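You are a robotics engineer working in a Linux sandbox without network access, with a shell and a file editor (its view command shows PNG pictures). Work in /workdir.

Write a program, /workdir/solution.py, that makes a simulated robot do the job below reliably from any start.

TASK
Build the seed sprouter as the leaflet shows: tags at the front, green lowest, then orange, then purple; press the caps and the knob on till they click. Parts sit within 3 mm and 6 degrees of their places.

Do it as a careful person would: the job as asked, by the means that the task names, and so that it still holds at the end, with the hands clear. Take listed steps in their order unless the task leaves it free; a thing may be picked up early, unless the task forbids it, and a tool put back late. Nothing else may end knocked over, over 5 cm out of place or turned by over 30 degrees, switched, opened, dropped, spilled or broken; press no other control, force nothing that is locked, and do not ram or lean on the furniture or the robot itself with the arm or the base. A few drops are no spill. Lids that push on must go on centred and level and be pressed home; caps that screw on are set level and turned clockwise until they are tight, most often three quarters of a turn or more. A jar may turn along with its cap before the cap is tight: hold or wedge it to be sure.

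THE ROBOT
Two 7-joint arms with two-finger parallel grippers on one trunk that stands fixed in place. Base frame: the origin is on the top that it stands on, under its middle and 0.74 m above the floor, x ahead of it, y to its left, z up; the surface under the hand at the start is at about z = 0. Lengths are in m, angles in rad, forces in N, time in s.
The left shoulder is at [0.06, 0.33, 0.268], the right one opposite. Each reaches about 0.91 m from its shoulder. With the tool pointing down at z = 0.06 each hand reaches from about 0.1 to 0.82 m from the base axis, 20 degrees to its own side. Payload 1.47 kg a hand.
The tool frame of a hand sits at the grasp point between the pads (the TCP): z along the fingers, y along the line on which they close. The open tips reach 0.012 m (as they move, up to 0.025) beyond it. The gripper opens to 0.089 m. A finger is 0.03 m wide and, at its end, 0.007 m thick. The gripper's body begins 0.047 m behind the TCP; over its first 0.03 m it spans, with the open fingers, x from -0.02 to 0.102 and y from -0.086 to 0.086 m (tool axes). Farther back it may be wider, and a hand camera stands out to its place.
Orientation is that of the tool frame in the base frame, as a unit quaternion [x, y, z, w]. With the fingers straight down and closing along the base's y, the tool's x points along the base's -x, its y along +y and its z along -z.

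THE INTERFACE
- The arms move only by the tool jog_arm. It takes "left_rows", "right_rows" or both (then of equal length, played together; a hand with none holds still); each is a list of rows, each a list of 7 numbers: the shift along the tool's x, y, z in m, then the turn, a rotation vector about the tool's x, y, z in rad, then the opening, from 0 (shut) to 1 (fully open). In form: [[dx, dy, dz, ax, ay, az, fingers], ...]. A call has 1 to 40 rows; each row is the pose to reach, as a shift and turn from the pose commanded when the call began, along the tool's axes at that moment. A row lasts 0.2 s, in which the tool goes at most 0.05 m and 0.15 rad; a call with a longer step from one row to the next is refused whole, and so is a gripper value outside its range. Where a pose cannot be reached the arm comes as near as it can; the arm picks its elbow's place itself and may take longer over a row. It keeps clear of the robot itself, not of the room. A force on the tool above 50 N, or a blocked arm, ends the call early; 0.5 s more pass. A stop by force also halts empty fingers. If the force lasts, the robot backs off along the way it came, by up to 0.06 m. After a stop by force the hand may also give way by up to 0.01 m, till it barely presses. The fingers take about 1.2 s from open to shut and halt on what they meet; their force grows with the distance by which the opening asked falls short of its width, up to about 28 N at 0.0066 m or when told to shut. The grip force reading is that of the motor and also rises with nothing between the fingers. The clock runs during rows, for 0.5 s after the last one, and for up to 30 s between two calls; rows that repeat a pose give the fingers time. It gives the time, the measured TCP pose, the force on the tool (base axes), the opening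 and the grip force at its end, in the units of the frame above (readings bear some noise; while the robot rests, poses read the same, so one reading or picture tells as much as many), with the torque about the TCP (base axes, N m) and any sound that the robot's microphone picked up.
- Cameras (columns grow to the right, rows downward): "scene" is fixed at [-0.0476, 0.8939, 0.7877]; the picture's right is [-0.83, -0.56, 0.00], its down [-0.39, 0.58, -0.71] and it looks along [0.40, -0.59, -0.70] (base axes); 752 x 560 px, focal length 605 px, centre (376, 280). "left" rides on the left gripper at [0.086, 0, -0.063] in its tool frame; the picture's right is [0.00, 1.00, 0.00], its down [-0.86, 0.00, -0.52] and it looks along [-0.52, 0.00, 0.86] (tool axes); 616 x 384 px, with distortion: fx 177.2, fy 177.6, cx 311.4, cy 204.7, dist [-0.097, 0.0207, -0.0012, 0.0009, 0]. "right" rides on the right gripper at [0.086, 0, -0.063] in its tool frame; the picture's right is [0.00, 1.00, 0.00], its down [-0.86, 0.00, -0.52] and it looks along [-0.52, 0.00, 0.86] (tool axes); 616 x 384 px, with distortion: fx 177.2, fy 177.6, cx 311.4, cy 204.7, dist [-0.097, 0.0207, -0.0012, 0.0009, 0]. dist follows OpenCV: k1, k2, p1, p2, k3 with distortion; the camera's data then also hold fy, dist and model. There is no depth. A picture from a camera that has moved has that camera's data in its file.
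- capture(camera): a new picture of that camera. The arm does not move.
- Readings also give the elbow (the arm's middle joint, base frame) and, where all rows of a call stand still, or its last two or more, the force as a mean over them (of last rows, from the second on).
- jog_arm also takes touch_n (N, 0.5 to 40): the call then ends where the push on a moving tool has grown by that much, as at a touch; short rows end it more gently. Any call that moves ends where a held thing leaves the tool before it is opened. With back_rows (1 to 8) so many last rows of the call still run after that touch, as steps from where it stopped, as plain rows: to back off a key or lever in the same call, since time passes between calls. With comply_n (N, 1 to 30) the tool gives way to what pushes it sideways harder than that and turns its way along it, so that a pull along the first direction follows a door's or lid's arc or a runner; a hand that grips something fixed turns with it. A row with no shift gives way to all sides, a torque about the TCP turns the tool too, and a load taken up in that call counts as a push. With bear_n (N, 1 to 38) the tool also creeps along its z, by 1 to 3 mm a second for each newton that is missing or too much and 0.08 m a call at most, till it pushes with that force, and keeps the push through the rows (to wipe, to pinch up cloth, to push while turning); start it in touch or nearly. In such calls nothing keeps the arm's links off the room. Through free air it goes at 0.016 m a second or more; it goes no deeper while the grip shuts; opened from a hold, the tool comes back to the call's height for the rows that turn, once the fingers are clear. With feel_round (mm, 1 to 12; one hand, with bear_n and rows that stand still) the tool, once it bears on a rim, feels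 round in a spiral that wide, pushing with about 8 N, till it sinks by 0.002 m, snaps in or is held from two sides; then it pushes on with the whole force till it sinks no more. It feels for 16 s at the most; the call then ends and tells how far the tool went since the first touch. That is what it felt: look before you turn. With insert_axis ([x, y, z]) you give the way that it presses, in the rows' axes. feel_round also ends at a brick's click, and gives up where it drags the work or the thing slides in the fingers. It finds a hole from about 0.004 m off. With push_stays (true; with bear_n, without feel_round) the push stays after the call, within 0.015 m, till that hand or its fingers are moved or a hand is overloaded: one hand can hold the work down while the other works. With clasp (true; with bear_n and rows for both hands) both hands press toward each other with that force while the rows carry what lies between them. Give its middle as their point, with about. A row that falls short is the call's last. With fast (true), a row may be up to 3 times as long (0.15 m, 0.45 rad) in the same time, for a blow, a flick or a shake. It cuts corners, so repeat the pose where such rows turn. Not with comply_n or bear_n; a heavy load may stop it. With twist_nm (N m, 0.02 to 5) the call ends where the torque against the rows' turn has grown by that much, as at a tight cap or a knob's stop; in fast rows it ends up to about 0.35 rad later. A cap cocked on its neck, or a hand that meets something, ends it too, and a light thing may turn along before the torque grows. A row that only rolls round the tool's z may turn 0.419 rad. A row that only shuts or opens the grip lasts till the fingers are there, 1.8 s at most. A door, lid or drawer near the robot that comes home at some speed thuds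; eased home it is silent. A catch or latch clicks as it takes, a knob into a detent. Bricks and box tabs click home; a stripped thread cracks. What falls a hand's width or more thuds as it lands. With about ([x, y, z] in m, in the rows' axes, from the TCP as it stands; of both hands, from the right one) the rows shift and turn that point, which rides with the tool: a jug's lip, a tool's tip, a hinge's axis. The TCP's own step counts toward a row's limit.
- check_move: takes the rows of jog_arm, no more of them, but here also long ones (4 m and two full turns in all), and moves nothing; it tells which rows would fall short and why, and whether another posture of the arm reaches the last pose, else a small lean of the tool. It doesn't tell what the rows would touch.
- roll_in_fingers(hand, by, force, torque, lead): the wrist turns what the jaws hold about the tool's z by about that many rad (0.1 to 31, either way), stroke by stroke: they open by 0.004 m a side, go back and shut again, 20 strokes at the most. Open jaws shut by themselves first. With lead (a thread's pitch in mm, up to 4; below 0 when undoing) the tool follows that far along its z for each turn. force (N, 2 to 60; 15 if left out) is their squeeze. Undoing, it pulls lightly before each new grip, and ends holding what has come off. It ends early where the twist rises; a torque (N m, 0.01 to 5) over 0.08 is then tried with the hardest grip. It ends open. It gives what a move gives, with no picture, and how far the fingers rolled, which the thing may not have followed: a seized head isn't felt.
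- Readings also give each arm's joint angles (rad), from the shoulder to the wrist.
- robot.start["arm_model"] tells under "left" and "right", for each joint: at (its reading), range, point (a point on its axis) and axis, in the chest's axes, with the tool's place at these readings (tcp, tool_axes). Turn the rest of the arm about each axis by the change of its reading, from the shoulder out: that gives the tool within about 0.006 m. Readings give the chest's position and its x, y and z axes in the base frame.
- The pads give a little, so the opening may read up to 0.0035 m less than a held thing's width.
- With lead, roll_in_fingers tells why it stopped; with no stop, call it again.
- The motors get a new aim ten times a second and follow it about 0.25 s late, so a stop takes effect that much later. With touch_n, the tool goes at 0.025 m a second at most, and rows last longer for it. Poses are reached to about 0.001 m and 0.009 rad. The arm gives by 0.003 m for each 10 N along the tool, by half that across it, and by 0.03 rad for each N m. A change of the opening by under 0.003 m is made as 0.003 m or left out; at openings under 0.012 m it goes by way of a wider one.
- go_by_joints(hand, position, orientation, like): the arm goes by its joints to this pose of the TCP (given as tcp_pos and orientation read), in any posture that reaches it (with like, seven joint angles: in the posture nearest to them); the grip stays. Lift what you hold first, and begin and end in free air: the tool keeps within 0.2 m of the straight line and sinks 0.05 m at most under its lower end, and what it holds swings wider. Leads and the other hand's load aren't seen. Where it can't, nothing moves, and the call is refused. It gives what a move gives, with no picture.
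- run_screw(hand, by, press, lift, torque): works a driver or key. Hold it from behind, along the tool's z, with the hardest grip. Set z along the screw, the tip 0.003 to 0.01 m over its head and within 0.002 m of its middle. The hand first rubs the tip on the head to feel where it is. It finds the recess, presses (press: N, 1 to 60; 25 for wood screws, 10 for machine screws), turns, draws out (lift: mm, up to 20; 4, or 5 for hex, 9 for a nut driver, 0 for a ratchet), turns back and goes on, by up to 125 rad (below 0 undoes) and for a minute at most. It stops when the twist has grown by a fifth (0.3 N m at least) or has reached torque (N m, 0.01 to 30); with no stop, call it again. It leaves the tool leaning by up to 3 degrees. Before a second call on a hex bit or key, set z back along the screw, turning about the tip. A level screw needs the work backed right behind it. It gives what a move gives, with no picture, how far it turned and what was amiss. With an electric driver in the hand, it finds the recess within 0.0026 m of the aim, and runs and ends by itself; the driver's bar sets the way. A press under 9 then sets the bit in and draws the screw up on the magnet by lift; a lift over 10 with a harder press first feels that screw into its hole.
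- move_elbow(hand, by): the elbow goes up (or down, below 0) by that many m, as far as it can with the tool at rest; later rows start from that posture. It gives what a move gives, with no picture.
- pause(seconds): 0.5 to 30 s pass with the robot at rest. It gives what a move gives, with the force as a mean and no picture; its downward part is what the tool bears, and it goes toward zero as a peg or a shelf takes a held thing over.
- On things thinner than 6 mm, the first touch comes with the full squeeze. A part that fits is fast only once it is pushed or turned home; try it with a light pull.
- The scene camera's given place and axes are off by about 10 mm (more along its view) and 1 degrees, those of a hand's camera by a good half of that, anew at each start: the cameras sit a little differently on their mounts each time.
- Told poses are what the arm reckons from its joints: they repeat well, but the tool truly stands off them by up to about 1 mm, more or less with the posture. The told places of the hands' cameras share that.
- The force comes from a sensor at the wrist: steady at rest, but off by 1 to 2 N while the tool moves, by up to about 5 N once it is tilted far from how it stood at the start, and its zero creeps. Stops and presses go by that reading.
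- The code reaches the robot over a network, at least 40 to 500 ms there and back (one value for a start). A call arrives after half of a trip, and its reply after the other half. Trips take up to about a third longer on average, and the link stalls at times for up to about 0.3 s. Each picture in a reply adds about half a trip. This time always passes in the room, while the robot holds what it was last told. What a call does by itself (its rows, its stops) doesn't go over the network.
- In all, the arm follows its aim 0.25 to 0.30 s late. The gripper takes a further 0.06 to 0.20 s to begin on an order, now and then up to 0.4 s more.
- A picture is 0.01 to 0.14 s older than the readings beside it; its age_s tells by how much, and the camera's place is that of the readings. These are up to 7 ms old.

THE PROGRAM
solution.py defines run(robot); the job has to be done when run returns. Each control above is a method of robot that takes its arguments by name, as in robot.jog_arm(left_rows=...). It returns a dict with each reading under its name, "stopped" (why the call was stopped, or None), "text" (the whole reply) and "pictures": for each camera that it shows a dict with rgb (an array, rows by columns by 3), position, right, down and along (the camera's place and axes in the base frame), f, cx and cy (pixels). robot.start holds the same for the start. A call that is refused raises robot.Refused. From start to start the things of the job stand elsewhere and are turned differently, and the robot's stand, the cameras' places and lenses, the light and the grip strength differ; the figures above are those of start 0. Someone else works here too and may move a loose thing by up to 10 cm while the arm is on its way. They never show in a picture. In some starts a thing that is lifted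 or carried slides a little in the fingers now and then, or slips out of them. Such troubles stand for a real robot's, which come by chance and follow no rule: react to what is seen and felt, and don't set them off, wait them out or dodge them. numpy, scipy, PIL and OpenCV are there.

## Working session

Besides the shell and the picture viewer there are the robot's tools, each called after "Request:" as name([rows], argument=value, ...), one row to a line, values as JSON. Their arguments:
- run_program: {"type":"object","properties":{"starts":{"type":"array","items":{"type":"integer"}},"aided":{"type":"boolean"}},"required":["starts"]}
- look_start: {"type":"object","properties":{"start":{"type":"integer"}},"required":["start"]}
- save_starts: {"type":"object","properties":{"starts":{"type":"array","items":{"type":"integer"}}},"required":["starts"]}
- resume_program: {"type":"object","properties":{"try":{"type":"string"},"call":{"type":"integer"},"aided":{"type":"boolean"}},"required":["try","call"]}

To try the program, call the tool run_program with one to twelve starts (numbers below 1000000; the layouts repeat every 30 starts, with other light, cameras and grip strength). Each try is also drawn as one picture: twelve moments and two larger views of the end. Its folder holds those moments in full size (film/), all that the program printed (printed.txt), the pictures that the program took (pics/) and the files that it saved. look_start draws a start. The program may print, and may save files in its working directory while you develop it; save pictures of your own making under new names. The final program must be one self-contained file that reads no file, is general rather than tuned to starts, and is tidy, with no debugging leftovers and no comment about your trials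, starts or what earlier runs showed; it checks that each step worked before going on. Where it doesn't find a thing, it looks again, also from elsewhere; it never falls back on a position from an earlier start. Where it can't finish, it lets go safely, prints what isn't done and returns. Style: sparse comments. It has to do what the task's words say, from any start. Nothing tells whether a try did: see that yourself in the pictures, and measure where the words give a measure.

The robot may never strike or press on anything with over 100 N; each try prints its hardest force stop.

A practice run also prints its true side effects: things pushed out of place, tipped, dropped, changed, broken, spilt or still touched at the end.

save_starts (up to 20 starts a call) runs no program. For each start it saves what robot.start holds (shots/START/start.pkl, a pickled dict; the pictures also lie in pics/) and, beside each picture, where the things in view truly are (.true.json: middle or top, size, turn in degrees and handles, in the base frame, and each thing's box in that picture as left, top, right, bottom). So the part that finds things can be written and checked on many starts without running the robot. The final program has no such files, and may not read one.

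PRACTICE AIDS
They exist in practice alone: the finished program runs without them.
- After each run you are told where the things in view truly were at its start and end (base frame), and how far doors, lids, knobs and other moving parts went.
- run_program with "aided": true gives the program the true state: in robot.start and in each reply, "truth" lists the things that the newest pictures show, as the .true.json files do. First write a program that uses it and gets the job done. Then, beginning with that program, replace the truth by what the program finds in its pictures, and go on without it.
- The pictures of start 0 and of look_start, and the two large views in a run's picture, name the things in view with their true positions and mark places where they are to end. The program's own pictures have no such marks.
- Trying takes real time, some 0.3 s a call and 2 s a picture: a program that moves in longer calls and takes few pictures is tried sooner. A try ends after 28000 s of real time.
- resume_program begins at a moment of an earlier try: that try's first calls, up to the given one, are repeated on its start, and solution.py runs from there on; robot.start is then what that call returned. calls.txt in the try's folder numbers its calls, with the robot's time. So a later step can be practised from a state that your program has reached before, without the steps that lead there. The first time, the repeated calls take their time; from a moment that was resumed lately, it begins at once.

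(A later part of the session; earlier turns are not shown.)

Request:
run_program(starts=[81,89,39,40,41,42,43,44,45,46,47,48], aided=true)

```text
start 81: the program ran to its end; ended at 1704 s after 758 calls; force stops 0; side effects: none; picture: runs/032_start81/film.png
truly, at the start (base frame, m): sprouter basin middle [0.367, 0.142, 0.023], turned -91.0 degrees; sprouting tray middle [0.327, 0.296, 0.021], turned -88.0 degrees; seed sieve middle [0.197, 0.107, 0.014], turned -58.0 degrees; sieve divider middle [0.457, -0.274, 0.017], turned -75.0 degrees; mung tag middle [0.511, -0.169, 0.019], turned -75.0 degrees; sprouting tray middle [0.507, 0.352, 0.021], turned -4.0 degrees; seed sieve middle [0.5, -0.038, 0.014], turned -166.0 degrees; sieve divider middle [0.495, -0.263, 0.017], turned -75.0 degrees; lentil tag middle [0.434, -0.19, 0.019], turned -75.0 degrees; seed sieve middle [0.302, -0.089, 0.014], turned -83.0 degrees; sieve divider middle [0.534, -0.253, 0.017], turned -75.0 degrees; radish tag middle [0.472, -0.179, 0.019], turned -75.0 degrees; sprouting tray middle [0.266, 0.5, 0.021], turned -66.0 degrees; sprouter lid middle [0.486, 0.549, 0.013], turned 165.0 degrees; siphon cap middle [0.273, -0.003, 0.008], turned -167.0 degrees; siphon cap middle [0.149, 0.308, 0.008], turned 89.0 degrees
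truly, at the end (base frame, m): sprouter basin middle [0.367, 0.142, 0.023], turned -91.0 degrees; sprouting tray middle [0.355, 0.142, 0.06], turned -91.0 degrees; seed sieve middle [0.367, 0.141, 0.057], turned -91.0 degrees; mung tag middle [0.29, 0.144, 0.064], turned 89.0 degrees; sprouting tray middle [0.355, 0.142, 0.095], turned -91.0 degrees; seed sieve middle [0.368, 0.142, 0.092], turned -91.0 degrees; lentil tag middle [0.29, 0.143, 0.099], turned 88.0 degrees; seed sieve middle [0.367, 0.142, 0.127], turned -91.0 degrees; sieve divider middle [0.367, 0.143, 0.13], turned 89.0 degrees; radish tag middle [0.289, 0.144, 0.134], turned 89.0 degrees; sprouting tray middle [0.355, 0.142, 0.13], turned -91.0 degrees; sprouter lid middle [0.367, 0.142, 0.157], turned -1.0 degrees; siphon cap middle [0.393, 0.115, 0.091], turned -171.0 degrees; siphon cap middle [0.393, 0.115, 0.126], turned -113.0 degrees; lid knob middle [0.367, 0.142, 0.167], turned 99.0 degrees; slotted parts board middle [0.488, -0.239, 0.007], turned -75.0 degrees
The sprouter is built.

start 89: the program ran to its end; ended at 1248 s after 602 calls; force stops 0; side effects: none; picture: runs/032_start89/film.png
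truly, at the start (base frame, m): sprouter basin middle [0.5, -0.06, 0.023], turned 180.0 degrees; sprouting tray middle [0.641, 0.132, 0.021], turned -165.0 degrees; seed sieve middle [0.369, 0.191, 0.014], turned 55.0 degrees; sieve divider middle [0.169, -0.064, 0.017], turned 173.0 degrees; mung tag middle [0.246, -0.153, 0.019], turned 173.0 degrees; sprouting tray middle [0.711, -0.07, 0.021], turned -154.0 degrees; seed sieve middle [0.171, -0.245, 0.014], turned 86.0 degrees; sieve divider middle [0.165, -0.103, 0.017], turned 173.0 degrees; lentil tag middle [0.256, -0.074, 0.019], turned 173.0 degrees; seed sieve middle [0.182, 0.047, 0.014], turned -157.0 degrees; sieve divider middle [0.16, -0.143, 0.017], turned 173.0 degrees; radish tag middle [0.251, -0.114, 0.019], turned 173.0 degrees; sprouting tray middle [0.83, 0.153, 0.021], turned 92.0 degrees; sprouter lid middle [0.872, -0.161, 0.013], turned 1.0 degrees; siphon cap middle [0.355, 0.011, 0.008], turned -107.0 degrees; siphon cap middle [0.443, -0.168, 0.008], turned -164.0 degrees
truly, at the end (base frame, m): sprouter basin middle [0.5, -0.06, 0.023], turned 180.0 degrees; sprouting tray middle [0.501, -0.049, 0.095], turned 180.0 degrees; seed sieve middle [0.501, -0.06, 0.057], turned 180.0 degrees; mung tag middle [0.501, 0.018, 0.064], turned 0.0 degrees; sprouting tray middle [0.5, -0.048, 0.06], turned 180.0 degrees; seed sieve middle [0.502, -0.06, 0.127], turned 180.0 degrees; lentil tag middle [0.501, 0.017, 0.099], turned 0.0 degrees; seed sieve middle [0.501, -0.061, 0.092], turned 180.0 degrees; radish tag middle [0.502, 0.018, 0.134], turned 180.0 degrees; sprouting tray middle [0.501, -0.048, 0.13], turned 180.0 degrees; sprouter lid middle [0.5, -0.06, 0.157], turned 90.0 degrees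; siphon cap middle [0.475, -0.087, 0.126], turned 53.0 degrees; lid knob middle [0.5, -0.06, 0.167], turned 141.0 degrees; leaflet middle [0.519, -0.339, 0.133], turned 178.0 degrees; leaflet middle [0.52, -0.692, 0.133], turned 0.0 degrees
The sprouter is built.

start 39: the program ran to its end; ended at 1423 s after 537 calls; force stops 0; side effects: none; picture: runs/032_start39/film.png
truly, at the start (base frame, m): sprouter basin middle [0.38, 0.185, 0.023], turned 91.0 degrees; sprouting tray middle [0.282, 0.373, 0.021], turned 180.0 degrees; seed sieve middle [0.239, 0.052, 0.014], turned -91.0 degrees; sieve divider middle [0.373, -0.15, 0.017], turned -108.0 degrees; mung tag middle [0.476, -0.092, 0.019], turned -108.0 degrees; sprouting tray middle [0.433, 0.37, 0.021], turned -86.0 degrees; seed sieve middle [0.383, 0.032, 0.014], turned -86.0 degrees; sieve divider middle [0.411, -0.162, 0.017], turned -108.0 degrees; lentil tag middle [0.4, -0.067, 0.019], turned -108.0 degrees; seed sieve middle [0.193, -0.114, 0.014], turned -53.0 degrees; sieve divider middle [0.449, -0.174, 0.017], turned -108.0 degrees; radish tag middle [0.438, -0.079, 0.019], turned -108.0 degrees; sprouting tray middle [0.166, 0.593, 0.021], turned -37.0 degrees; sprouter lid middle [0.415, 0.548, 0.013], turned -143.0 degrees; siphon cap middle [0.241, 0.193, 0.008], turned 51.0 degrees; siphon cap middle [0.186, 0.151, 0.008], turned -143.0 degrees
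truly, at the end (base frame, m): sprouter basin middle [0.38, 0.185, 0.023], turned 91.0 degrees; sprouting tray middle [0.392, 0.187, 0.095], turned 91.0 degrees; seed sieve middle [0.38, 0.187, 0.092], turned 91.0 degrees; mung tag middle [0.458, 0.187, 0.064], turned 91.0 degrees; sprouting tray middle [0.392, 0.186, 0.06], turned 91.0 degrees; seed sieve middle [0.38, 0.186, 0.057], turned 91.0 degrees; lentil tag middle [0.458, 0.188, 0.099], turned 91.0 degrees; seed sieve middle [0.38, 0.186, 0.127], turned 91.0 degrees; sieve divider middle [0.38, 0.186, 0.13], turned -89.0 degrees; radish tag middle [0.458, 0.189, 0.134], turned 91.0 degrees; sprouting tray middle [0.393, 0.187, 0.13], turned 91.0 degrees; sprouter lid middle [0.381, 0.187, 0.157], turned -89.0 degrees; lid knob middle [0.381, 0.187, 0.167], turned -82.0 degrees
The sprouter is built.

start 40: the program ran to its end; ended at 1214 s after 555 calls; force stops 0; side effects: none; picture: runs/032_start40/film.png
truly, at the start (base frame, m): sprouter basin middle [0.42, 0.265, 0.023], turned 0.0 degrees; sprouting tray middle [0.278, 0.447, 0.021], turned -35.0 degrees; seed sieve middle [0.299, 0.076, 0.014], turned -95.0 degrees; sieve divider middle [0.453, -0.106, 0.017], turned -87.0 degrees; mung tag middle [0.528, -0.014, 0.019], turned -87.0 degrees; sprouting tray middle [0.493, 0.433, 0.021], turned -90.0 degrees; seed sieve middle [0.462, 0.106, 0.014], turned 161.0 degrees; sieve divider middle [0.493, -0.103, 0.017], turned -87.0 degrees; lentil tag middle [0.448, -0.019, 0.019], turned -87.0 degrees; seed sieve middle [0.306, -0.095, 0.014], turned -78.0 degrees; sieve divider middle [0.533, -0.101, 0.017], turned -87.0 degrees; radish tag middle [0.488, -0.017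, 0.019], turned -87.0 degrees; sprouting tray middle [0.294, 0.684, 0.021], turned 44.0 degrees; sprouter lid middle [0.521, 0.624, 0.013], turned -26.0 degrees; siphon cap middle [0.229, 0.306, 0.008], turned -36.0 degrees; siphon cap middle [0.306, 0.195, 0.008], turned -138.0 degrees
truly, at the end (base frame, m): sprouter basin middle [0.42, 0.265, 0.023], turned 0.0 degrees; sprouting tray middle [0.421, 0.252, 0.095], turned 0.0 degrees; seed sieve middle [0.421, 0.265, 0.092], turned 0.0 degrees; mung tag middle [0.42, 0.186, 0.064], turned 0.0 degrees; sprouting tray middle [0.42, 0.253, 0.06], turned 0.0 degrees; seed sieve middle [0.421, 0.265, 0.057], turned 0.0 degrees; sieve divider middle [0.421, 0.265, 0.095], turned -1.0 degrees; lentil tag middle [0.42, 0.186, 0.099], turned 0.0 degrees; seed sieve middle [0.421, 0.264, 0.127], turned -1.0 degrees; sieve divider middle [0.421, 0.265, 0.13], turned 180.0 degrees; radish tag middle [0.421, 0.187, 0.134], turned 0.0 degrees; sprouting tray middle [0.421, 0.252, 0.13], turned 0.0 degrees; sprouter lid middle [0.421, 0.265, 0.157], turned -90.0 degrees; lid knob middle [0.421, 0.265, 0.167], turned 72.0 degrees
The sprouter is built.

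start 41: the program ran to its end; ended at 1408 s after 627 calls; force stops 0; side effects: none; picture: runs/032_start41/film.png
truly, at the start (base frame, m): sprouter basin middle [0.368, 0.221, 0.023], turned 178.0 degrees; sprouting tray middle [0.241, 0.417, 0.021], turned -98.0 degrees; seed sieve middle [0.265, 0.035, 0.014], turned -90.0 degrees; sieve divider middle [0.397, -0.172, 0.017], turned -114.0 degrees; mung tag middle [0.506, -0.125, 0.019], turned -114.0 degrees; sprouting tray middle [0.418, 0.378, 0.021], turned -86.0 degrees; seed sieve middle [0.429, 0.03, 0.014], turned -137.0 degrees; sieve divider middle [0.434, -0.188, 0.017], turned -114.0 degrees; lentil tag middle [0.433, -0.092, 0.019], turned -114.0 degrees; seed sieve middle [0.229, -0.138, 0.014], turned -74.0 degrees; sieve divider middle [0.47, -0.205, 0.017], turned -114.0 degrees; radish tag middle [0.469, -0.109, 0.019], turned -114.0 degrees; sprouting tray middle [0.278, 0.633, 0.021], turned -87.0 degrees; sprouter lid middle [0.555, 0.557, 0.013], turned -45.0 degrees; siphon cap middle [0.266, 0.278, 0.008], turned 107.0 degrees; siphon cap middle [0.113, 0.018, 0.008], turned -177.0 degrees
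truly, at the end (base frame, m): sprouter basin middle [0.368, 0.221, 0.023], turned 178.0 degrees; sprouting tray middle [0.369, 0.232, 0.095], turned 178.0 degrees; seed sieve middle [0.369, 0.22, 0.092], turned 178.0 degrees; sprouting tray middle [0.369, 0.233, 0.06], turned 178.0 degrees; seed sieve middle [0.368, 0.22, 0.057], turned 178.0 degrees; seed sieve middle [0.368, 0.22, 0.127], turned 178.0 degrees; sieve divider middle [0.368, 0.22, 0.13], turned 178.0 degrees; radish tag middle [0.371, 0.298, 0.134], turned -2.0 degrees; sprouting tray middle [0.368, 0.232, 0.13], turned 178.0 degrees; sprouter lid middle [0.367, 0.22, 0.157], turned 88.0 degrees; siphon cap middle [0.341, 0.195, 0.126], turned 173.0 degrees; siphon cap middle [0.341, 0.195, 0.091], turned 110.0 degrees; lid knob middle [0.367, 0.22, 0.167], turned -169.0 degrees; leaflet middle [0.631, 0.21, 0.133], turned -89.0 degrees; slotted parts board middle [0.444, -0.165, 0.007], turned -114.0 degrees
The sprouter is built.

start 42: the program ran to its end; ended at 1523 s after 700 calls; force stops 0; side effects: none; picture: runs/032_start42/film.png
truly, at the start (base frame, m): sprouter basin middle [0.379, -0.033, 0.023], turned -79.0 degrees; sprouting tray middle [0.313, 0.125, 0.021], turned -90.0 degrees; seed sieve middle [0.144, -0.113, 0.014], turned 157.0 degrees; sieve divider middle [0.437, -0.372, 0.017], turned -100.0 degrees; mung tag middle [0.531, -0.3, 0.019], turned -100.0 degrees; sprouting tray middle [0.488, 0.125, 0.021], turned -90.0 degrees; seed sieve middle [0.445, -0.188, 0.014], turned -92.0 degrees; sieve divider middle [0.477, -0.379, 0.017], turned -100.0 degrees; lentil tag middle [0.453, -0.286, 0.019], turned -100.0 degrees; seed sieve middle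 [0.283, -0.334, 0.014], turned -58.0 degrees; sieve divider middle [0.516, -0.386, 0.017], turned -100.0 degrees; radish tag middle [0.492, -0.293, 0.019], turned -100.0 degrees; sprouting tray middle [0.329, 0.361, 0.021], turned 32.0 degrees; sprouter lid middle [0.508, 0.319, 0.013], turned -83.0 degrees; siphon cap middle [0.359, 0.23, 0.008], turned 158.0 degrees; siphon cap middle [0.532, -0.006, 0.008], turned 2.0 degrees
truly, at the end (base frame, m): sprouter basin middle [0.379, -0.033, 0.023], turned -79.0 degrees; sprouting tray middle [0.367, -0.036, 0.06], turned -79.0 degrees; seed sieve middle [0.379, -0.033, 0.092], turned -79.0 degrees; sprouting tray middle [0.367, -0.036, 0.095], turned -79.0 degrees; seed sieve middle [0.379, -0.034, 0.057], turned -79.0 degrees; seed sieve middle [0.379, -0.033, 0.127], turned -79.0 degrees; radish tag middle [0.302, -0.048, 0.134], turned -79.0 degrees; sprouting tray middle [0.367, -0.036, 0.13], turned -79.0 degrees; sprouter lid middle [0.379, -0.033, 0.157], turned -169.0 degrees; siphon cap middle [0.409, -0.054, 0.126], turned 161.0 degrees; lid knob middle [0.379, -0.033, 0.167], turned 143.0 degrees; slotted parts board middle [0.48, -0.354, 0.007], turned -100.0 degrees
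The sprouter is built.

start 43: the program ran to its end; ended at 1618 s after 648 calls; force stops 0; side effects: none; picture: runs/032_start43/film.png
truly, at the start (base frame, m): sprouter basin middle [0.453, 0.151, 0.023], turned -82.0 degrees; sprouting tray middle [0.317, 0.338, 0.021], turned -92.0 degrees; seed sieve middle [0.257, 0.049, 0.014], turned -177.0 degrees; sieve divider middle [0.5, -0.224, 0.017], turned -98.0 degrees; mung tag middle [0.591, -0.148, 0.019], turned -98.0 degrees; sprouting tray middle [0.486, 0.323, 0.021], turned -85.0 degrees; seed sieve middle [0.48, -0.021, 0.014], turned 108.0 degrees; sieve divider middle [0.54, -0.229, 0.017], turned -98.0 degrees; lentil tag middle [0.512, -0.137, 0.019], turned -98.0 degrees; seed sieve middle [0.253, -0.104, 0.014], turned -93.0 degrees; sieve divider middle [0.579, -0.234, 0.017], turned -98.0 degrees; radish tag middle [0.551, -0.143, 0.019], turned -98.0 degrees; sprouting tray middle [0.277, 0.512, 0.021], turned -75.0 degrees; sprouter lid middle [0.547, 0.523, 0.013], turned -7.0 degrees; siphon cap middle [0.314, 0.227, 0.008], turned -143.0 degrees; siphon cap middle [0.292, 0.126, 0.008], turned 5.0 degrees
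truly, at the end (base frame, m): sprouter basin middle [0.453, 0.151, 0.023], turned -82.0 degrees; sprouting tray middle [0.442, 0.15, 0.095], turned -82.0 degrees; seed sieve middle [0.454, 0.152, 0.092], turned -82.0 degrees; sprouting tray middle [0.441, 0.15, 0.06], turned -82.0 degrees; seed sieve middle [0.454, 0.152, 0.057], turned -82.0 degrees; sieve divider middle [0.455, 0.152, 0.095], turned 98.0 degrees; lentil tag middle [0.378, 0.141, 0.099], turned 98.0 degrees; seed sieve middle [0.454, 0.152, 0.127], turned -82.0 degrees; sieve divider middle [0.454, 0.152, 0.13], turned 98.0 degrees; radish tag middle [0.378, 0.141, 0.134], turned 98.0 degrees; sprouting tray middle [0.442, 0.15, 0.13], turned -82.0 degrees; sprouter lid middle [0.454, 0.151, 0.157], turned -82.0 degrees; siphon cap middle [0.484, 0.129, 0.126], turned -44.0 degrees; siphon cap middle [0.484, 0.129, 0.091], turned -74.0 degrees; siphon cap middle [0.483, 0.13, 0.056], turned 25.0 degrees; lid knob middle [0.454, 0.151, 0.167], turned 139.0 degrees
The sprouter is built.

start 44: the program ran to its end; ended at 1848 s after 820 calls; force stops 0; side effects: none; picture: runs/032_start44/film.png
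truly, at the start (base frame, m): sprouter basin middle [0.421, 0.158, 0.023], turned 0.0 degrees; sprouting tray middle [0.272, 0.366, 0.021], turned 5.0 degrees; seed sieve middle [0.311, -0.015, 0.014], turned -98.0 degrees; sieve divider middle [0.433, -0.238, 0.017], turned -87.0 degrees; mung tag middle [0.509, -0.148, 0.019], turned -87.0 degrees; sprouting tray middle [0.451, 0.338, 0.021], turned -77.0 degrees; seed sieve middle [0.453, -0.02, 0.014], turned -100.0 degrees; sieve divider middle [0.473, -0.237, 0.017], turned -87.0 degrees; lentil tag middle [0.43, -0.151, 0.019], turned -87.0 degrees; seed sieve middle [0.309, -0.154, 0.014], turned -106.0 degrees; sieve divider middle [0.513, -0.235, 0.017], turned -87.0 degrees; radish tag middle [0.47, -0.15, 0.019], turned -87.0 degrees; sprouting tray middle [0.244, 0.55, 0.021], turned -15.0 degrees; sprouter lid middle [0.549, 0.567, 0.013], turned 114.0 degrees; siphon cap middle [0.246, 0.218, 0.008], turned 87.0 degrees; siphon cap middle [0.299, 0.11, 0.008], turned 177.0 degrees
truly, at the end (base frame, m): sprouter basin middle [0.421, 0.158, 0.023], turned 0.0 degrees; sprouting tray middle [0.422, 0.147, 0.095], turned 0.0 degrees; seed sieve middle [0.422, 0.159, 0.092], turned 0.0 degrees; mung tag middle [0.421, 0.081, 0.064], turned 180.0 degrees; sprouting tray middle [0.421, 0.146, 0.06], turned 0.0 degrees; seed sieve middle [0.422, 0.158, 0.057], turned 0.0 degrees; lentil tag middle [0.422, 0.082, 0.099], turned 0.0 degrees; seed sieve middle [0.421, 0.16, 0.127], turned 0.0 degrees; sieve divider middle [0.42, 0.161, 0.13], turned 0.0 degrees; radish tag middle [0.421, 0.082, 0.134], turned 0.0 degrees; sprouting tray middle [0.421, 0.147, 0.13], turned 0.0 degrees; sprouter lid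 middle [0.421, 0.16, 0.157], turned 0.0 degrees; lid knob middle [0.421, 0.16, 0.167], turned 102.0 degrees; slotted parts board middle [0.472, -0.211, 0.007], turned -87.0 degrees
The sprouter is built.

start 45: the program ran to its end; ended at 1417 s after 636 calls; force stops 0; side effects: none; picture: runs/032_start45/film.png
truly, at the start (base frame, m): sprouter basin middle [0.405, -0.256, 0.023], turned 173.0 degrees; sprouting tray middle [0.279, -0.076, 0.021], turned 86.0 degrees; seed sieve middle [0.322, -0.424, 0.014], turned 74.0 degrees; sieve divider middle [0.425, -0.62, 0.017], turned -90.0 degrees; mung tag middle [0.505, -0.533, 0.019], turned -90.0 degrees; sprouting tray middle [0.45, -0.067, 0.021], turned -86.0 degrees; seed sieve middle [0.67, -0.583, 0.014], turned 72.0 degrees; sieve divider middle [0.465, -0.62, 0.017], turned -90.0 degrees; lentil tag middle [0.425, -0.533, 0.019], turned -90.0 degrees; seed sieve middle [0.279, -0.577, 0.014], turned -93.0 degrees; sieve divider middle [0.505, -0.62, 0.017], turned -90.0 degrees; radish tag middle [0.465, -0.533, 0.019], turned -90.0 degrees; sprouting tray middle [0.276, 0.148, 0.021], turned 5.0 degrees; sprouter lid middle [0.531, 0.123, 0.013], turned -177.0 degrees; siphon cap middle [0.29, -0.314, 0.008], turned -29.0 degrees; siphon cap middle [0.382, 0.118, 0.008], turned -121.0 degrees
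truly, at the end (base frame, m): sprouter basin middle [0.405, -0.256, 0.023], turned 174.0 degrees; sprouting tray middle [0.407, -0.244, 0.095], turned 173.0 degrees; seed sieve middle [0.406, -0.256, 0.057], turned 173.0 degrees; sprouting tray middle [0.407, -0.244, 0.06], turned 174.0 degrees; seed sieve middle [0.406, -0.257, 0.127], turned 173.0 degrees; seed sieve middle [0.405, -0.257, 0.092], turned 174.0 degrees; radish tag middle [0.414, -0.179, 0.134], turned -7.0 degrees; sprouting tray middle [0.407, -0.244, 0.13], turned 173.0 degrees; sprouter lid middle [0.405, -0.257, 0.157], turned -7.0 degrees; siphon cap middle [0.377, -0.279, 0.126], turned 52.0 degrees; siphon cap middle [0.377, -0.279, 0.056], turned -164.0 degrees; lid knob middle [0.405, -0.257, 0.167], turned 32.0 degrees; slotted parts board middle [0.466, -0.595, 0.007], turned -90.0 degrees
The sprouter is built.

start 46: the program ran to its end; ended at 1084 s after 530 calls; force stops 0; side effects: none; picture: runs/032_start46/film.png
truly, at the start (base frame, m): sprouter basin middle [0.399, 0.141, 0.023], turned -85.0 degrees; sprouting tray middle [0.331, 0.322, 0.021], turned -14.0 degrees; seed sieve middle [0.291, -0.014, 0.014], turned 102.0 degrees; sieve divider middle [0.417, -0.203, 0.017], turned -93.0 degrees; mung tag middle [0.501, -0.12, 0.019], turned -93.0 degrees; sprouting tray middle [0.498, 0.346, 0.021], turned -93.0 degrees; seed sieve middle [0.465, -0.015, 0.014], turned -90.0 degrees; sieve divider middle [0.457, -0.205, 0.017], turned -93.0 degrees; lentil tag middle [0.421, -0.116, 0.019], turned -93.0 degrees; seed sieve middle [0.279, -0.171, 0.014], turned -119.0 degrees; sieve divider middle [0.497, -0.207, 0.017], turned -93.0 degrees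; radish tag middle [0.461, -0.118, 0.019], turned -93.0 degrees; sprouting tray middle [0.297, 0.501, 0.021], turned -94.0 degrees; sprouter lid middle [0.586, 0.523, 0.013], turned 99.0 degrees; siphon cap middle [0.211, 0.256, 0.008], turned 44.0 degrees; siphon cap middle [0.199, 0.075, 0.008], turned 101.0 degrees
truly, at the end (base frame, m): sprouter basin middle [0.399, 0.141, 0.023], turned -85.0 degrees; sprouting tray middle [0.387, 0.14, 0.06], turned -85.0 degrees; seed sieve middle [0.4, 0.142, 0.092], turned -85.0 degrees; mung tag middle [0.322, 0.135, 0.064], turned -85.0 degrees; sprouting tray middle [0.387, 0.14, 0.095], turned -85.0 degrees; seed sieve middle [0.399, 0.141, 0.057], turned -85.0 degrees; lentil tag middle [0.322, 0.135, 0.099], turned 94.0 degrees; seed sieve middle [0.401, 0.142, 0.127], turned -85.0 degrees; radish tag middle [0.323, 0.135, 0.134], turned 95.0 degrees; sprouting tray middle [0.388, 0.141, 0.13], turned -85.0 degrees; sprouter lid middle [0.4, 0.141, 0.157], turned 5.0 degrees; siphon cap middle [0.428, 0.118, 0.091], turned -156.0 degrees; siphon cap middle [0.428, 0.118, 0.126], turned 71.0 degrees; siphon cap middle [0.427, 0.117, 0.056], turned -136.0 degrees; lid knob middle [0.4, 0.141, 0.167], turned -129.0 degrees; slotted parts board middle [0.46, -0.18, 0.007], turned -92.0 degrees
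The sprouter is built.

start 47: the program ran to its end; ended at 1558 s after 691 calls; force stops 0; side effects: none; picture: runs/032_start47/film.png
truly, at the start (base frame, m): sprouter basin middle [0.431, -0.254, 0.023], turned 24.0 degrees; sprouting tray middle [0.298, -0.061, 0.021], turned -89.0 degrees; seed sieve middle [0.262, -0.422, 0.014], turned 98.0 degrees; sieve divider middle [0.478, -0.628, 0.017], turned -69.0 degrees; mung tag middle [0.521, -0.518, 0.019], turned -69.0 degrees; sprouting tray middle [0.47, -0.05, 0.021], turned -96.0 degrees; seed sieve middle [0.476, -0.418, 0.014], turned -91.0 degrees; sieve divider middle [0.515, -0.613, 0.017], turned -69.0 degrees; lentil tag middle [0.446, -0.547, 0.019], turned -69.0 degrees; seed sieve middle [0.229, -0.568, 0.014], turned -108.0 degrees; sieve divider middle [0.552, -0.599, 0.017], turned -69.0 degrees; radish tag middle [0.484, -0.532, 0.019], turned -69.0 degrees; sprouting tray middle [0.198, 0.121, 0.021], turned -42.0 degrees; sprouter lid middle [0.51, 0.139, 0.013], turned 13.0 degrees; siphon cap middle [0.35, -0.383, 0.008], turned -70.0 degrees; siphon cap middle [0.23, -0.268, 0.008], turned 137.0 degrees
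truly, at the end (base frame, m): sprouter basin middle [0.432, -0.254, 0.023], turned 24.0 degrees; sprouting tray middle [0.437, -0.265, 0.095], turned 24.0 degrees; seed sieve middle [0.432, -0.254, 0.092], turned 24.0 degrees; sieve divider middle [0.432, -0.254, 0.13], turned 24.0 degrees; mung tag middle [0.464, -0.325, 0.064], turned 24.0 degrees; sprouting tray middle [0.437, -0.265, 0.06], turned 24.0 degrees; seed sieve middle [0.432, -0.254, 0.057], turned 24.0 degrees; lentil tag middle [0.464, -0.325, 0.099], turned 24.0 degrees; seed sieve middle [0.432, -0.254, 0.127], turned 24.0 degrees; radish tag middle [0.464, -0.325, 0.134], turned 24.0 degrees; sprouting tray middle [0.437, -0.265, 0.13], turned 24.0 degrees; sprouter lid middle [0.431, -0.254, 0.157], turned -156.0 degrees; siphon cap middle [0.445, -0.219, 0.126], turned 95.0 degrees; lid knob middle [0.431, -0.254, 0.167], turned -155.0 degrees; slotted parts board middle [0.506, -0.59, 0.007], turned -69.0 degrees
The sprouter is built.

start 48: the program ran to its end; ended at 1415 s after 657 calls; force stops 0; side effects: none; picture: runs/032_start48/film.png
truly, at the start (base frame, m): sprouter basin middle [0.322, -0.048, 0.023], turned -7.0 degrees; sprouting tray middle [0.22, 0.191, 0.021], turned 90.0 degrees; seed sieve middle [0.104, -0.15, 0.014], turned 27.0 degrees; sieve divider middle [0.401, -0.457, 0.017], turned -67.0 degrees; mung tag middle [0.441, -0.346, 0.019], turned -67.0 degrees; sprouting tray middle [0.387, 0.125, 0.021], turned -90.0 degrees; seed sieve middle [0.374, -0.206, 0.014], turned -99.0 degrees; sieve divider middle [0.438, -0.441, 0.017], turned -67.0 degrees; lentil tag middle [0.367, -0.377, 0.019], turned -67.0 degrees; seed sieve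 middle [0.234, -0.367, 0.014], turned -97.0 degrees; sieve divider middle [0.475, -0.426, 0.017], turned -67.0 degrees; radish tag middle [0.404, -0.361, 0.019], turned -67.0 degrees; sprouting tray middle [0.272, 0.358, 0.021], turned -48.0 degrees; sprouter lid middle [0.554, 0.272, 0.013], turned 93.0 degrees; siphon cap middle [0.261, -0.265, 0.008], turned -90.0 degrees; siphon cap middle [0.158, 0.06, 0.008], turned 5.0 degrees
truly, at the end (base frame, m): sprouter basin middle [0.322, -0.047, 0.023], turned -7.0 degrees; sprouting tray middle [0.321, -0.059, 0.095], turned -7.0 degrees; seed sieve middle [0.323, -0.046, 0.092], turned -7.0 degrees; mung tag middle [0.312, -0.124, 0.064], turned -7.0 degrees; sprouting tray middle [0.321, -0.059, 0.06], turned -7.0 degrees; seed sieve middle [0.323, -0.046, 0.057], turned -7.0 degrees; lentil tag middle [0.313, -0.124, 0.099], turned -7.0 degrees; seed sieve middle [0.323, -0.045, 0.127], turned -7.0 degrees; radish tag middle [0.314, -0.124, 0.134], turned -7.0 degrees; sprouting tray middle [0.322, -0.058, 0.13], turned -7.0 degrees; sprouter lid middle [0.323, -0.046, 0.157], turned 83.0 degrees; lid knob middle [0.323, -0.046, 0.167], turned 124.0 degrees; slotted parts board middle [0.434, -0.416, 0.007], turned -66.0 degrees
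The sprouter is built.
```

```bash
cd /workdir && cp -r src src_032; cat > s.sh <<'EOF'
#!/bin/bash
grep -l leant runs/$1*/log.txt; python3 sm.py $1 | sed -E 's/\[#[0-9]+ TAP [-0-9.]+\]//g;s/<[0-9]+N>//g;s/ cap\*[LR]( |$)/ /g;s/ cap\*[LR]( |$)/ /g;:a;s/ (tra|sie|gre|ora|pur|div|lid|cap|kno)[LR](:[234])?( |$)/ /;ta' | cut -c1-1500
EOF
chmod +x s.sh; ls runs | tail -1; ./s.sh 032
```

```text
032_start89
032_start39 labelTrue kno*R cap*R capL:12 traL{#392 0.43 -1 -0 -2} purL(-1.7) t1423
032_start40 labelTrue cap*R[#54 cap left the fingers]^x[found z7 t90 e67 t90] cap*L oraL:5(4.6) purL:7 t1214
032_start41 labelTrue kno*L cap*R traL[#170 tray is not where it was] traL^x[found z21 t0 e1 t0][moved #186 59 0.01] greL[#273 green tag left the fingers]^x[found z1 t90 e1 t90] gre*R[moved #288 26 3.14] gre*R gre*R greL:6 divR(4.8) t1408
032_start42 labelTrue cap*R cap*R[#119 cap is not where it was] cap*L^x[found z10 t118 e78 t0][moved #137 56 0.68] cap*R[#149 cap left the fingers]^x[found z7 t90 e124 t0] traL{#189 0.40 -1 -0 -1} capR[moved #217 24 3.14] cap*R<thud>[#245 cap left the fingers]^x[found z7 t90 e33 t0] traL:20(11.2){#378 0.58 1 7 11}{#393 0.59 1 7 13}[#422 tray does not go in] t1523
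032_start43 labelTrue cap*R capR:12 sieL[#419 sieve left the fingers]^x[found z14 t0 e2 t0] purR[#493 purple tag left the fingers]^x[found z22 t14 e1 t15] pur*R[moved #507 26 3.14] pur*R[moved #509 26 3.14] pur*R[moved #511 26 3.14] pur*R[#517 DRAGGED [ 0. -1. -0.3] 11.847]^x[found z22 t16 e0 t15] pur*R[moved #530 26 3.14] pur*R[#536 DRAGGED [-0.1 -0.8 -0.5] 14.044]^x[found z23 t28 e1 t27] pur*L t1618
032_start44 labelTrue kno*L^x[found z12 t0]^x[found z12 t0] cap*R sieL:7{#325 0.83 0 6 -3}{#327 0.83 1 6 -5} oraR[#394 orange tag left the fingers]^xx[found z19 t5 e0 t0] ora*L sieR[#495 sieve left the fingers]^x[found z14 t0 e0 t0] capL<thud, thud>[#540 cap left the fingers]^x[found z7 t90 e1 t90] purR[#655 purple tag left the fingers]^x[found z22 t15 e1 t15] pur*L[moved #670 26 3.14] pur*R[moved #674 26 3.14] pur*L[moved #677 26 3.14] pur*R[#684 DRAGGED [0.6 0.8 0.3] 13.217]^x[found z22 t14 e1 t15] pur*L lidL<thud>[#760 lid left the fingers]^x[found z13 t0 e0 t0] t1848
032_start45 labelTrue cap*L[#72 cap left the fingers]^x[found z7 t90 e1 t90] cap*L cap*L[#175 cap left the fingers]^x[found z7 t90 e1 t88] traR{#230 0.39 -1 1 3} capR:5 divR(2.0) divR(4.7) traR:20(6.9){#441 0.34 -1 4 14}{#456 0.28 -2 4 11}[#485 tray does not go in] t1417
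032_start46 labelTrue cap*L t1084
032_start47 labelTrue kno*R cap*R[#69 cap left the fingers]^x[found z7 t90 e1 t90] cap*L[#90 cap is not where it was]^x[found z7 t90 e0 t88] cap*L[moved #123 8 0.20] cap*L[moved #125 10 0.52] cap*L traR{#335 0.45 -1 0 3} capR[moved #464 24 3.14] lidR:20(8.3)[#612 lid does not go in] lidR[#628 lid left the fingers]^x[found z13 t0 e1 t0] t1558
032_start48 ^ ^ ^ ^ ^ ^ ^ ^ labelFalse cap*L cap*L[moved #136 2 0.16] cap*L[moved #138 3 0.16] traR[#174 tray is not where it was] traL^x[found z21 t0 e1 t0][moved #192 61 0.00] traL:20(4.7)[#247 tray does not go in]^x[found z60 t0 e1 t0] greR:5 capL[moved #408 24 3.14] t1415
032_start81 labelTrue cap*R^x[found z7 t90 e1 t90]^x[found z7 t90 e1 t90][#133 TROUBLE no way to take the cap]^x[found z7 t90 e1 t90]^x[found z7 t90 e1 t90][#153 TROUBLE no way to take the cap]^x[found z7 t90 e1 t90]^x[found z7 t90 e1 t90] cap*L[#177 left arm did not arrive (None)][#179 TROUBLE no way to take the cap][#181 TROUBLE no way to take the cap][#183 TROUBLE no way to take the cap][#185 TROUBLE no way to take the cap][#185 TROUBLE no way to take the cap] capR:5 traL[#295 tray is not where it was] traL^x[found z21 t0 e1 t0][moved #311 78 0.01] capR<thud>[#363 cap left the fingers]^x[found z7 t90 e0 t90] cap*R<thud> cap*L[moved #397 7 0.26] cap*R[moved #400 4 0.28] cap*L[moved #403 3 0.28] capL[moved #420 24 3.14] capL:10 sieR{#557 0.78 -1 5 2} cap*L[#573 fingers missed the cap]^x[found z7 t90 e1 t88] cap*R[#606 cap left the fingers]^x[found z7 t90 e2 t88] t1704
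032_start89 labelTrue cap*L traR[#119 tray is not where it was] traR^x[found z21 t0 e1 t0][moved #135 91 0.01] capR:15 sieR:20(23.7){#393 0.66 2 6 -19}{#399 0.49 -2 9 8}{#414 0.48 0 9 -34}[#443 sieve does not go in] sieL[moved #452 9 0.01] lidR:6 t1248
```

```bash
cd /workdir && ls && ls src* && wc -l src/* && cat build.sh
```

```text
__pycache__
build.sh
cal0.py
dev_chk.py
dev_chk2.py
dev_log.py
dev_resume.py
dev_survey.py
ed.py
ex_51.py
ex_51b.py
ex_base.py
ex_drop.py
ex_go.py
fake.py
k1.txt
k2.txt
kin.py
kin2.py
lay.py
layouts.pkl
lg.sh
lg2.sh
meas.py
meas2.py
meas3.py
mklay.py
pics
resume.txt
rg.sh
runs
s.sh
shots
sm.py
solution.py
src
src_017
src_023
src_025
src_032
start0
t.py
t19.py
t29.py
t9.py
tchk.py
tchk2.py
tex2.py
tex3.py
texam.py
tface.py
thand.py
thold.py
tmouth.py
tq.py
tstock.py
tstock2.py
ttab.py
util.py
v
src:
00_geom.py
10_models.py
20_vision.py
30_arm.py
40_motion.py
50_finding.py
60_planning.py
70_task.py

src_017:
00_geom.py
10_models.py
20_vision.py
30_arm.py
40_motion.py
50_finding.py
60_planning.py
70_task.py

src_023:
00_geom.py
10_models.py
20_vision.py
30_arm.py
40_motion.py
50_finding.py
60_planning.py
70_task.py

src_025:
00_geom.py
10_models.py
20_vision.py
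30_arm.py
40_motion.py
50_finding.py
60_planning.py
70_task.py

src_032:
00_geom.py
10_models.py
20_vision.py
30_arm.py
40_motion.py
50_finding.py
60_planning.py
70_task.py
   80 src/00_geom.py
  154 src/10_models.py
  266 src/20_vision.py
  218 src/30_arm.py
  120 src/40_motion.py
  374 src/50_finding.py
  206 src/60_planning.py
  344 src/70_task.py
 1762 total
#!/bin/bash
cd /workdir
if [ $# = 0 ]; then cat src/*.py | grep -v "self.note(" > solution.py; else cat src/*.py "$@" > solution.py; fi
python3 -m py_compile solution.py
```

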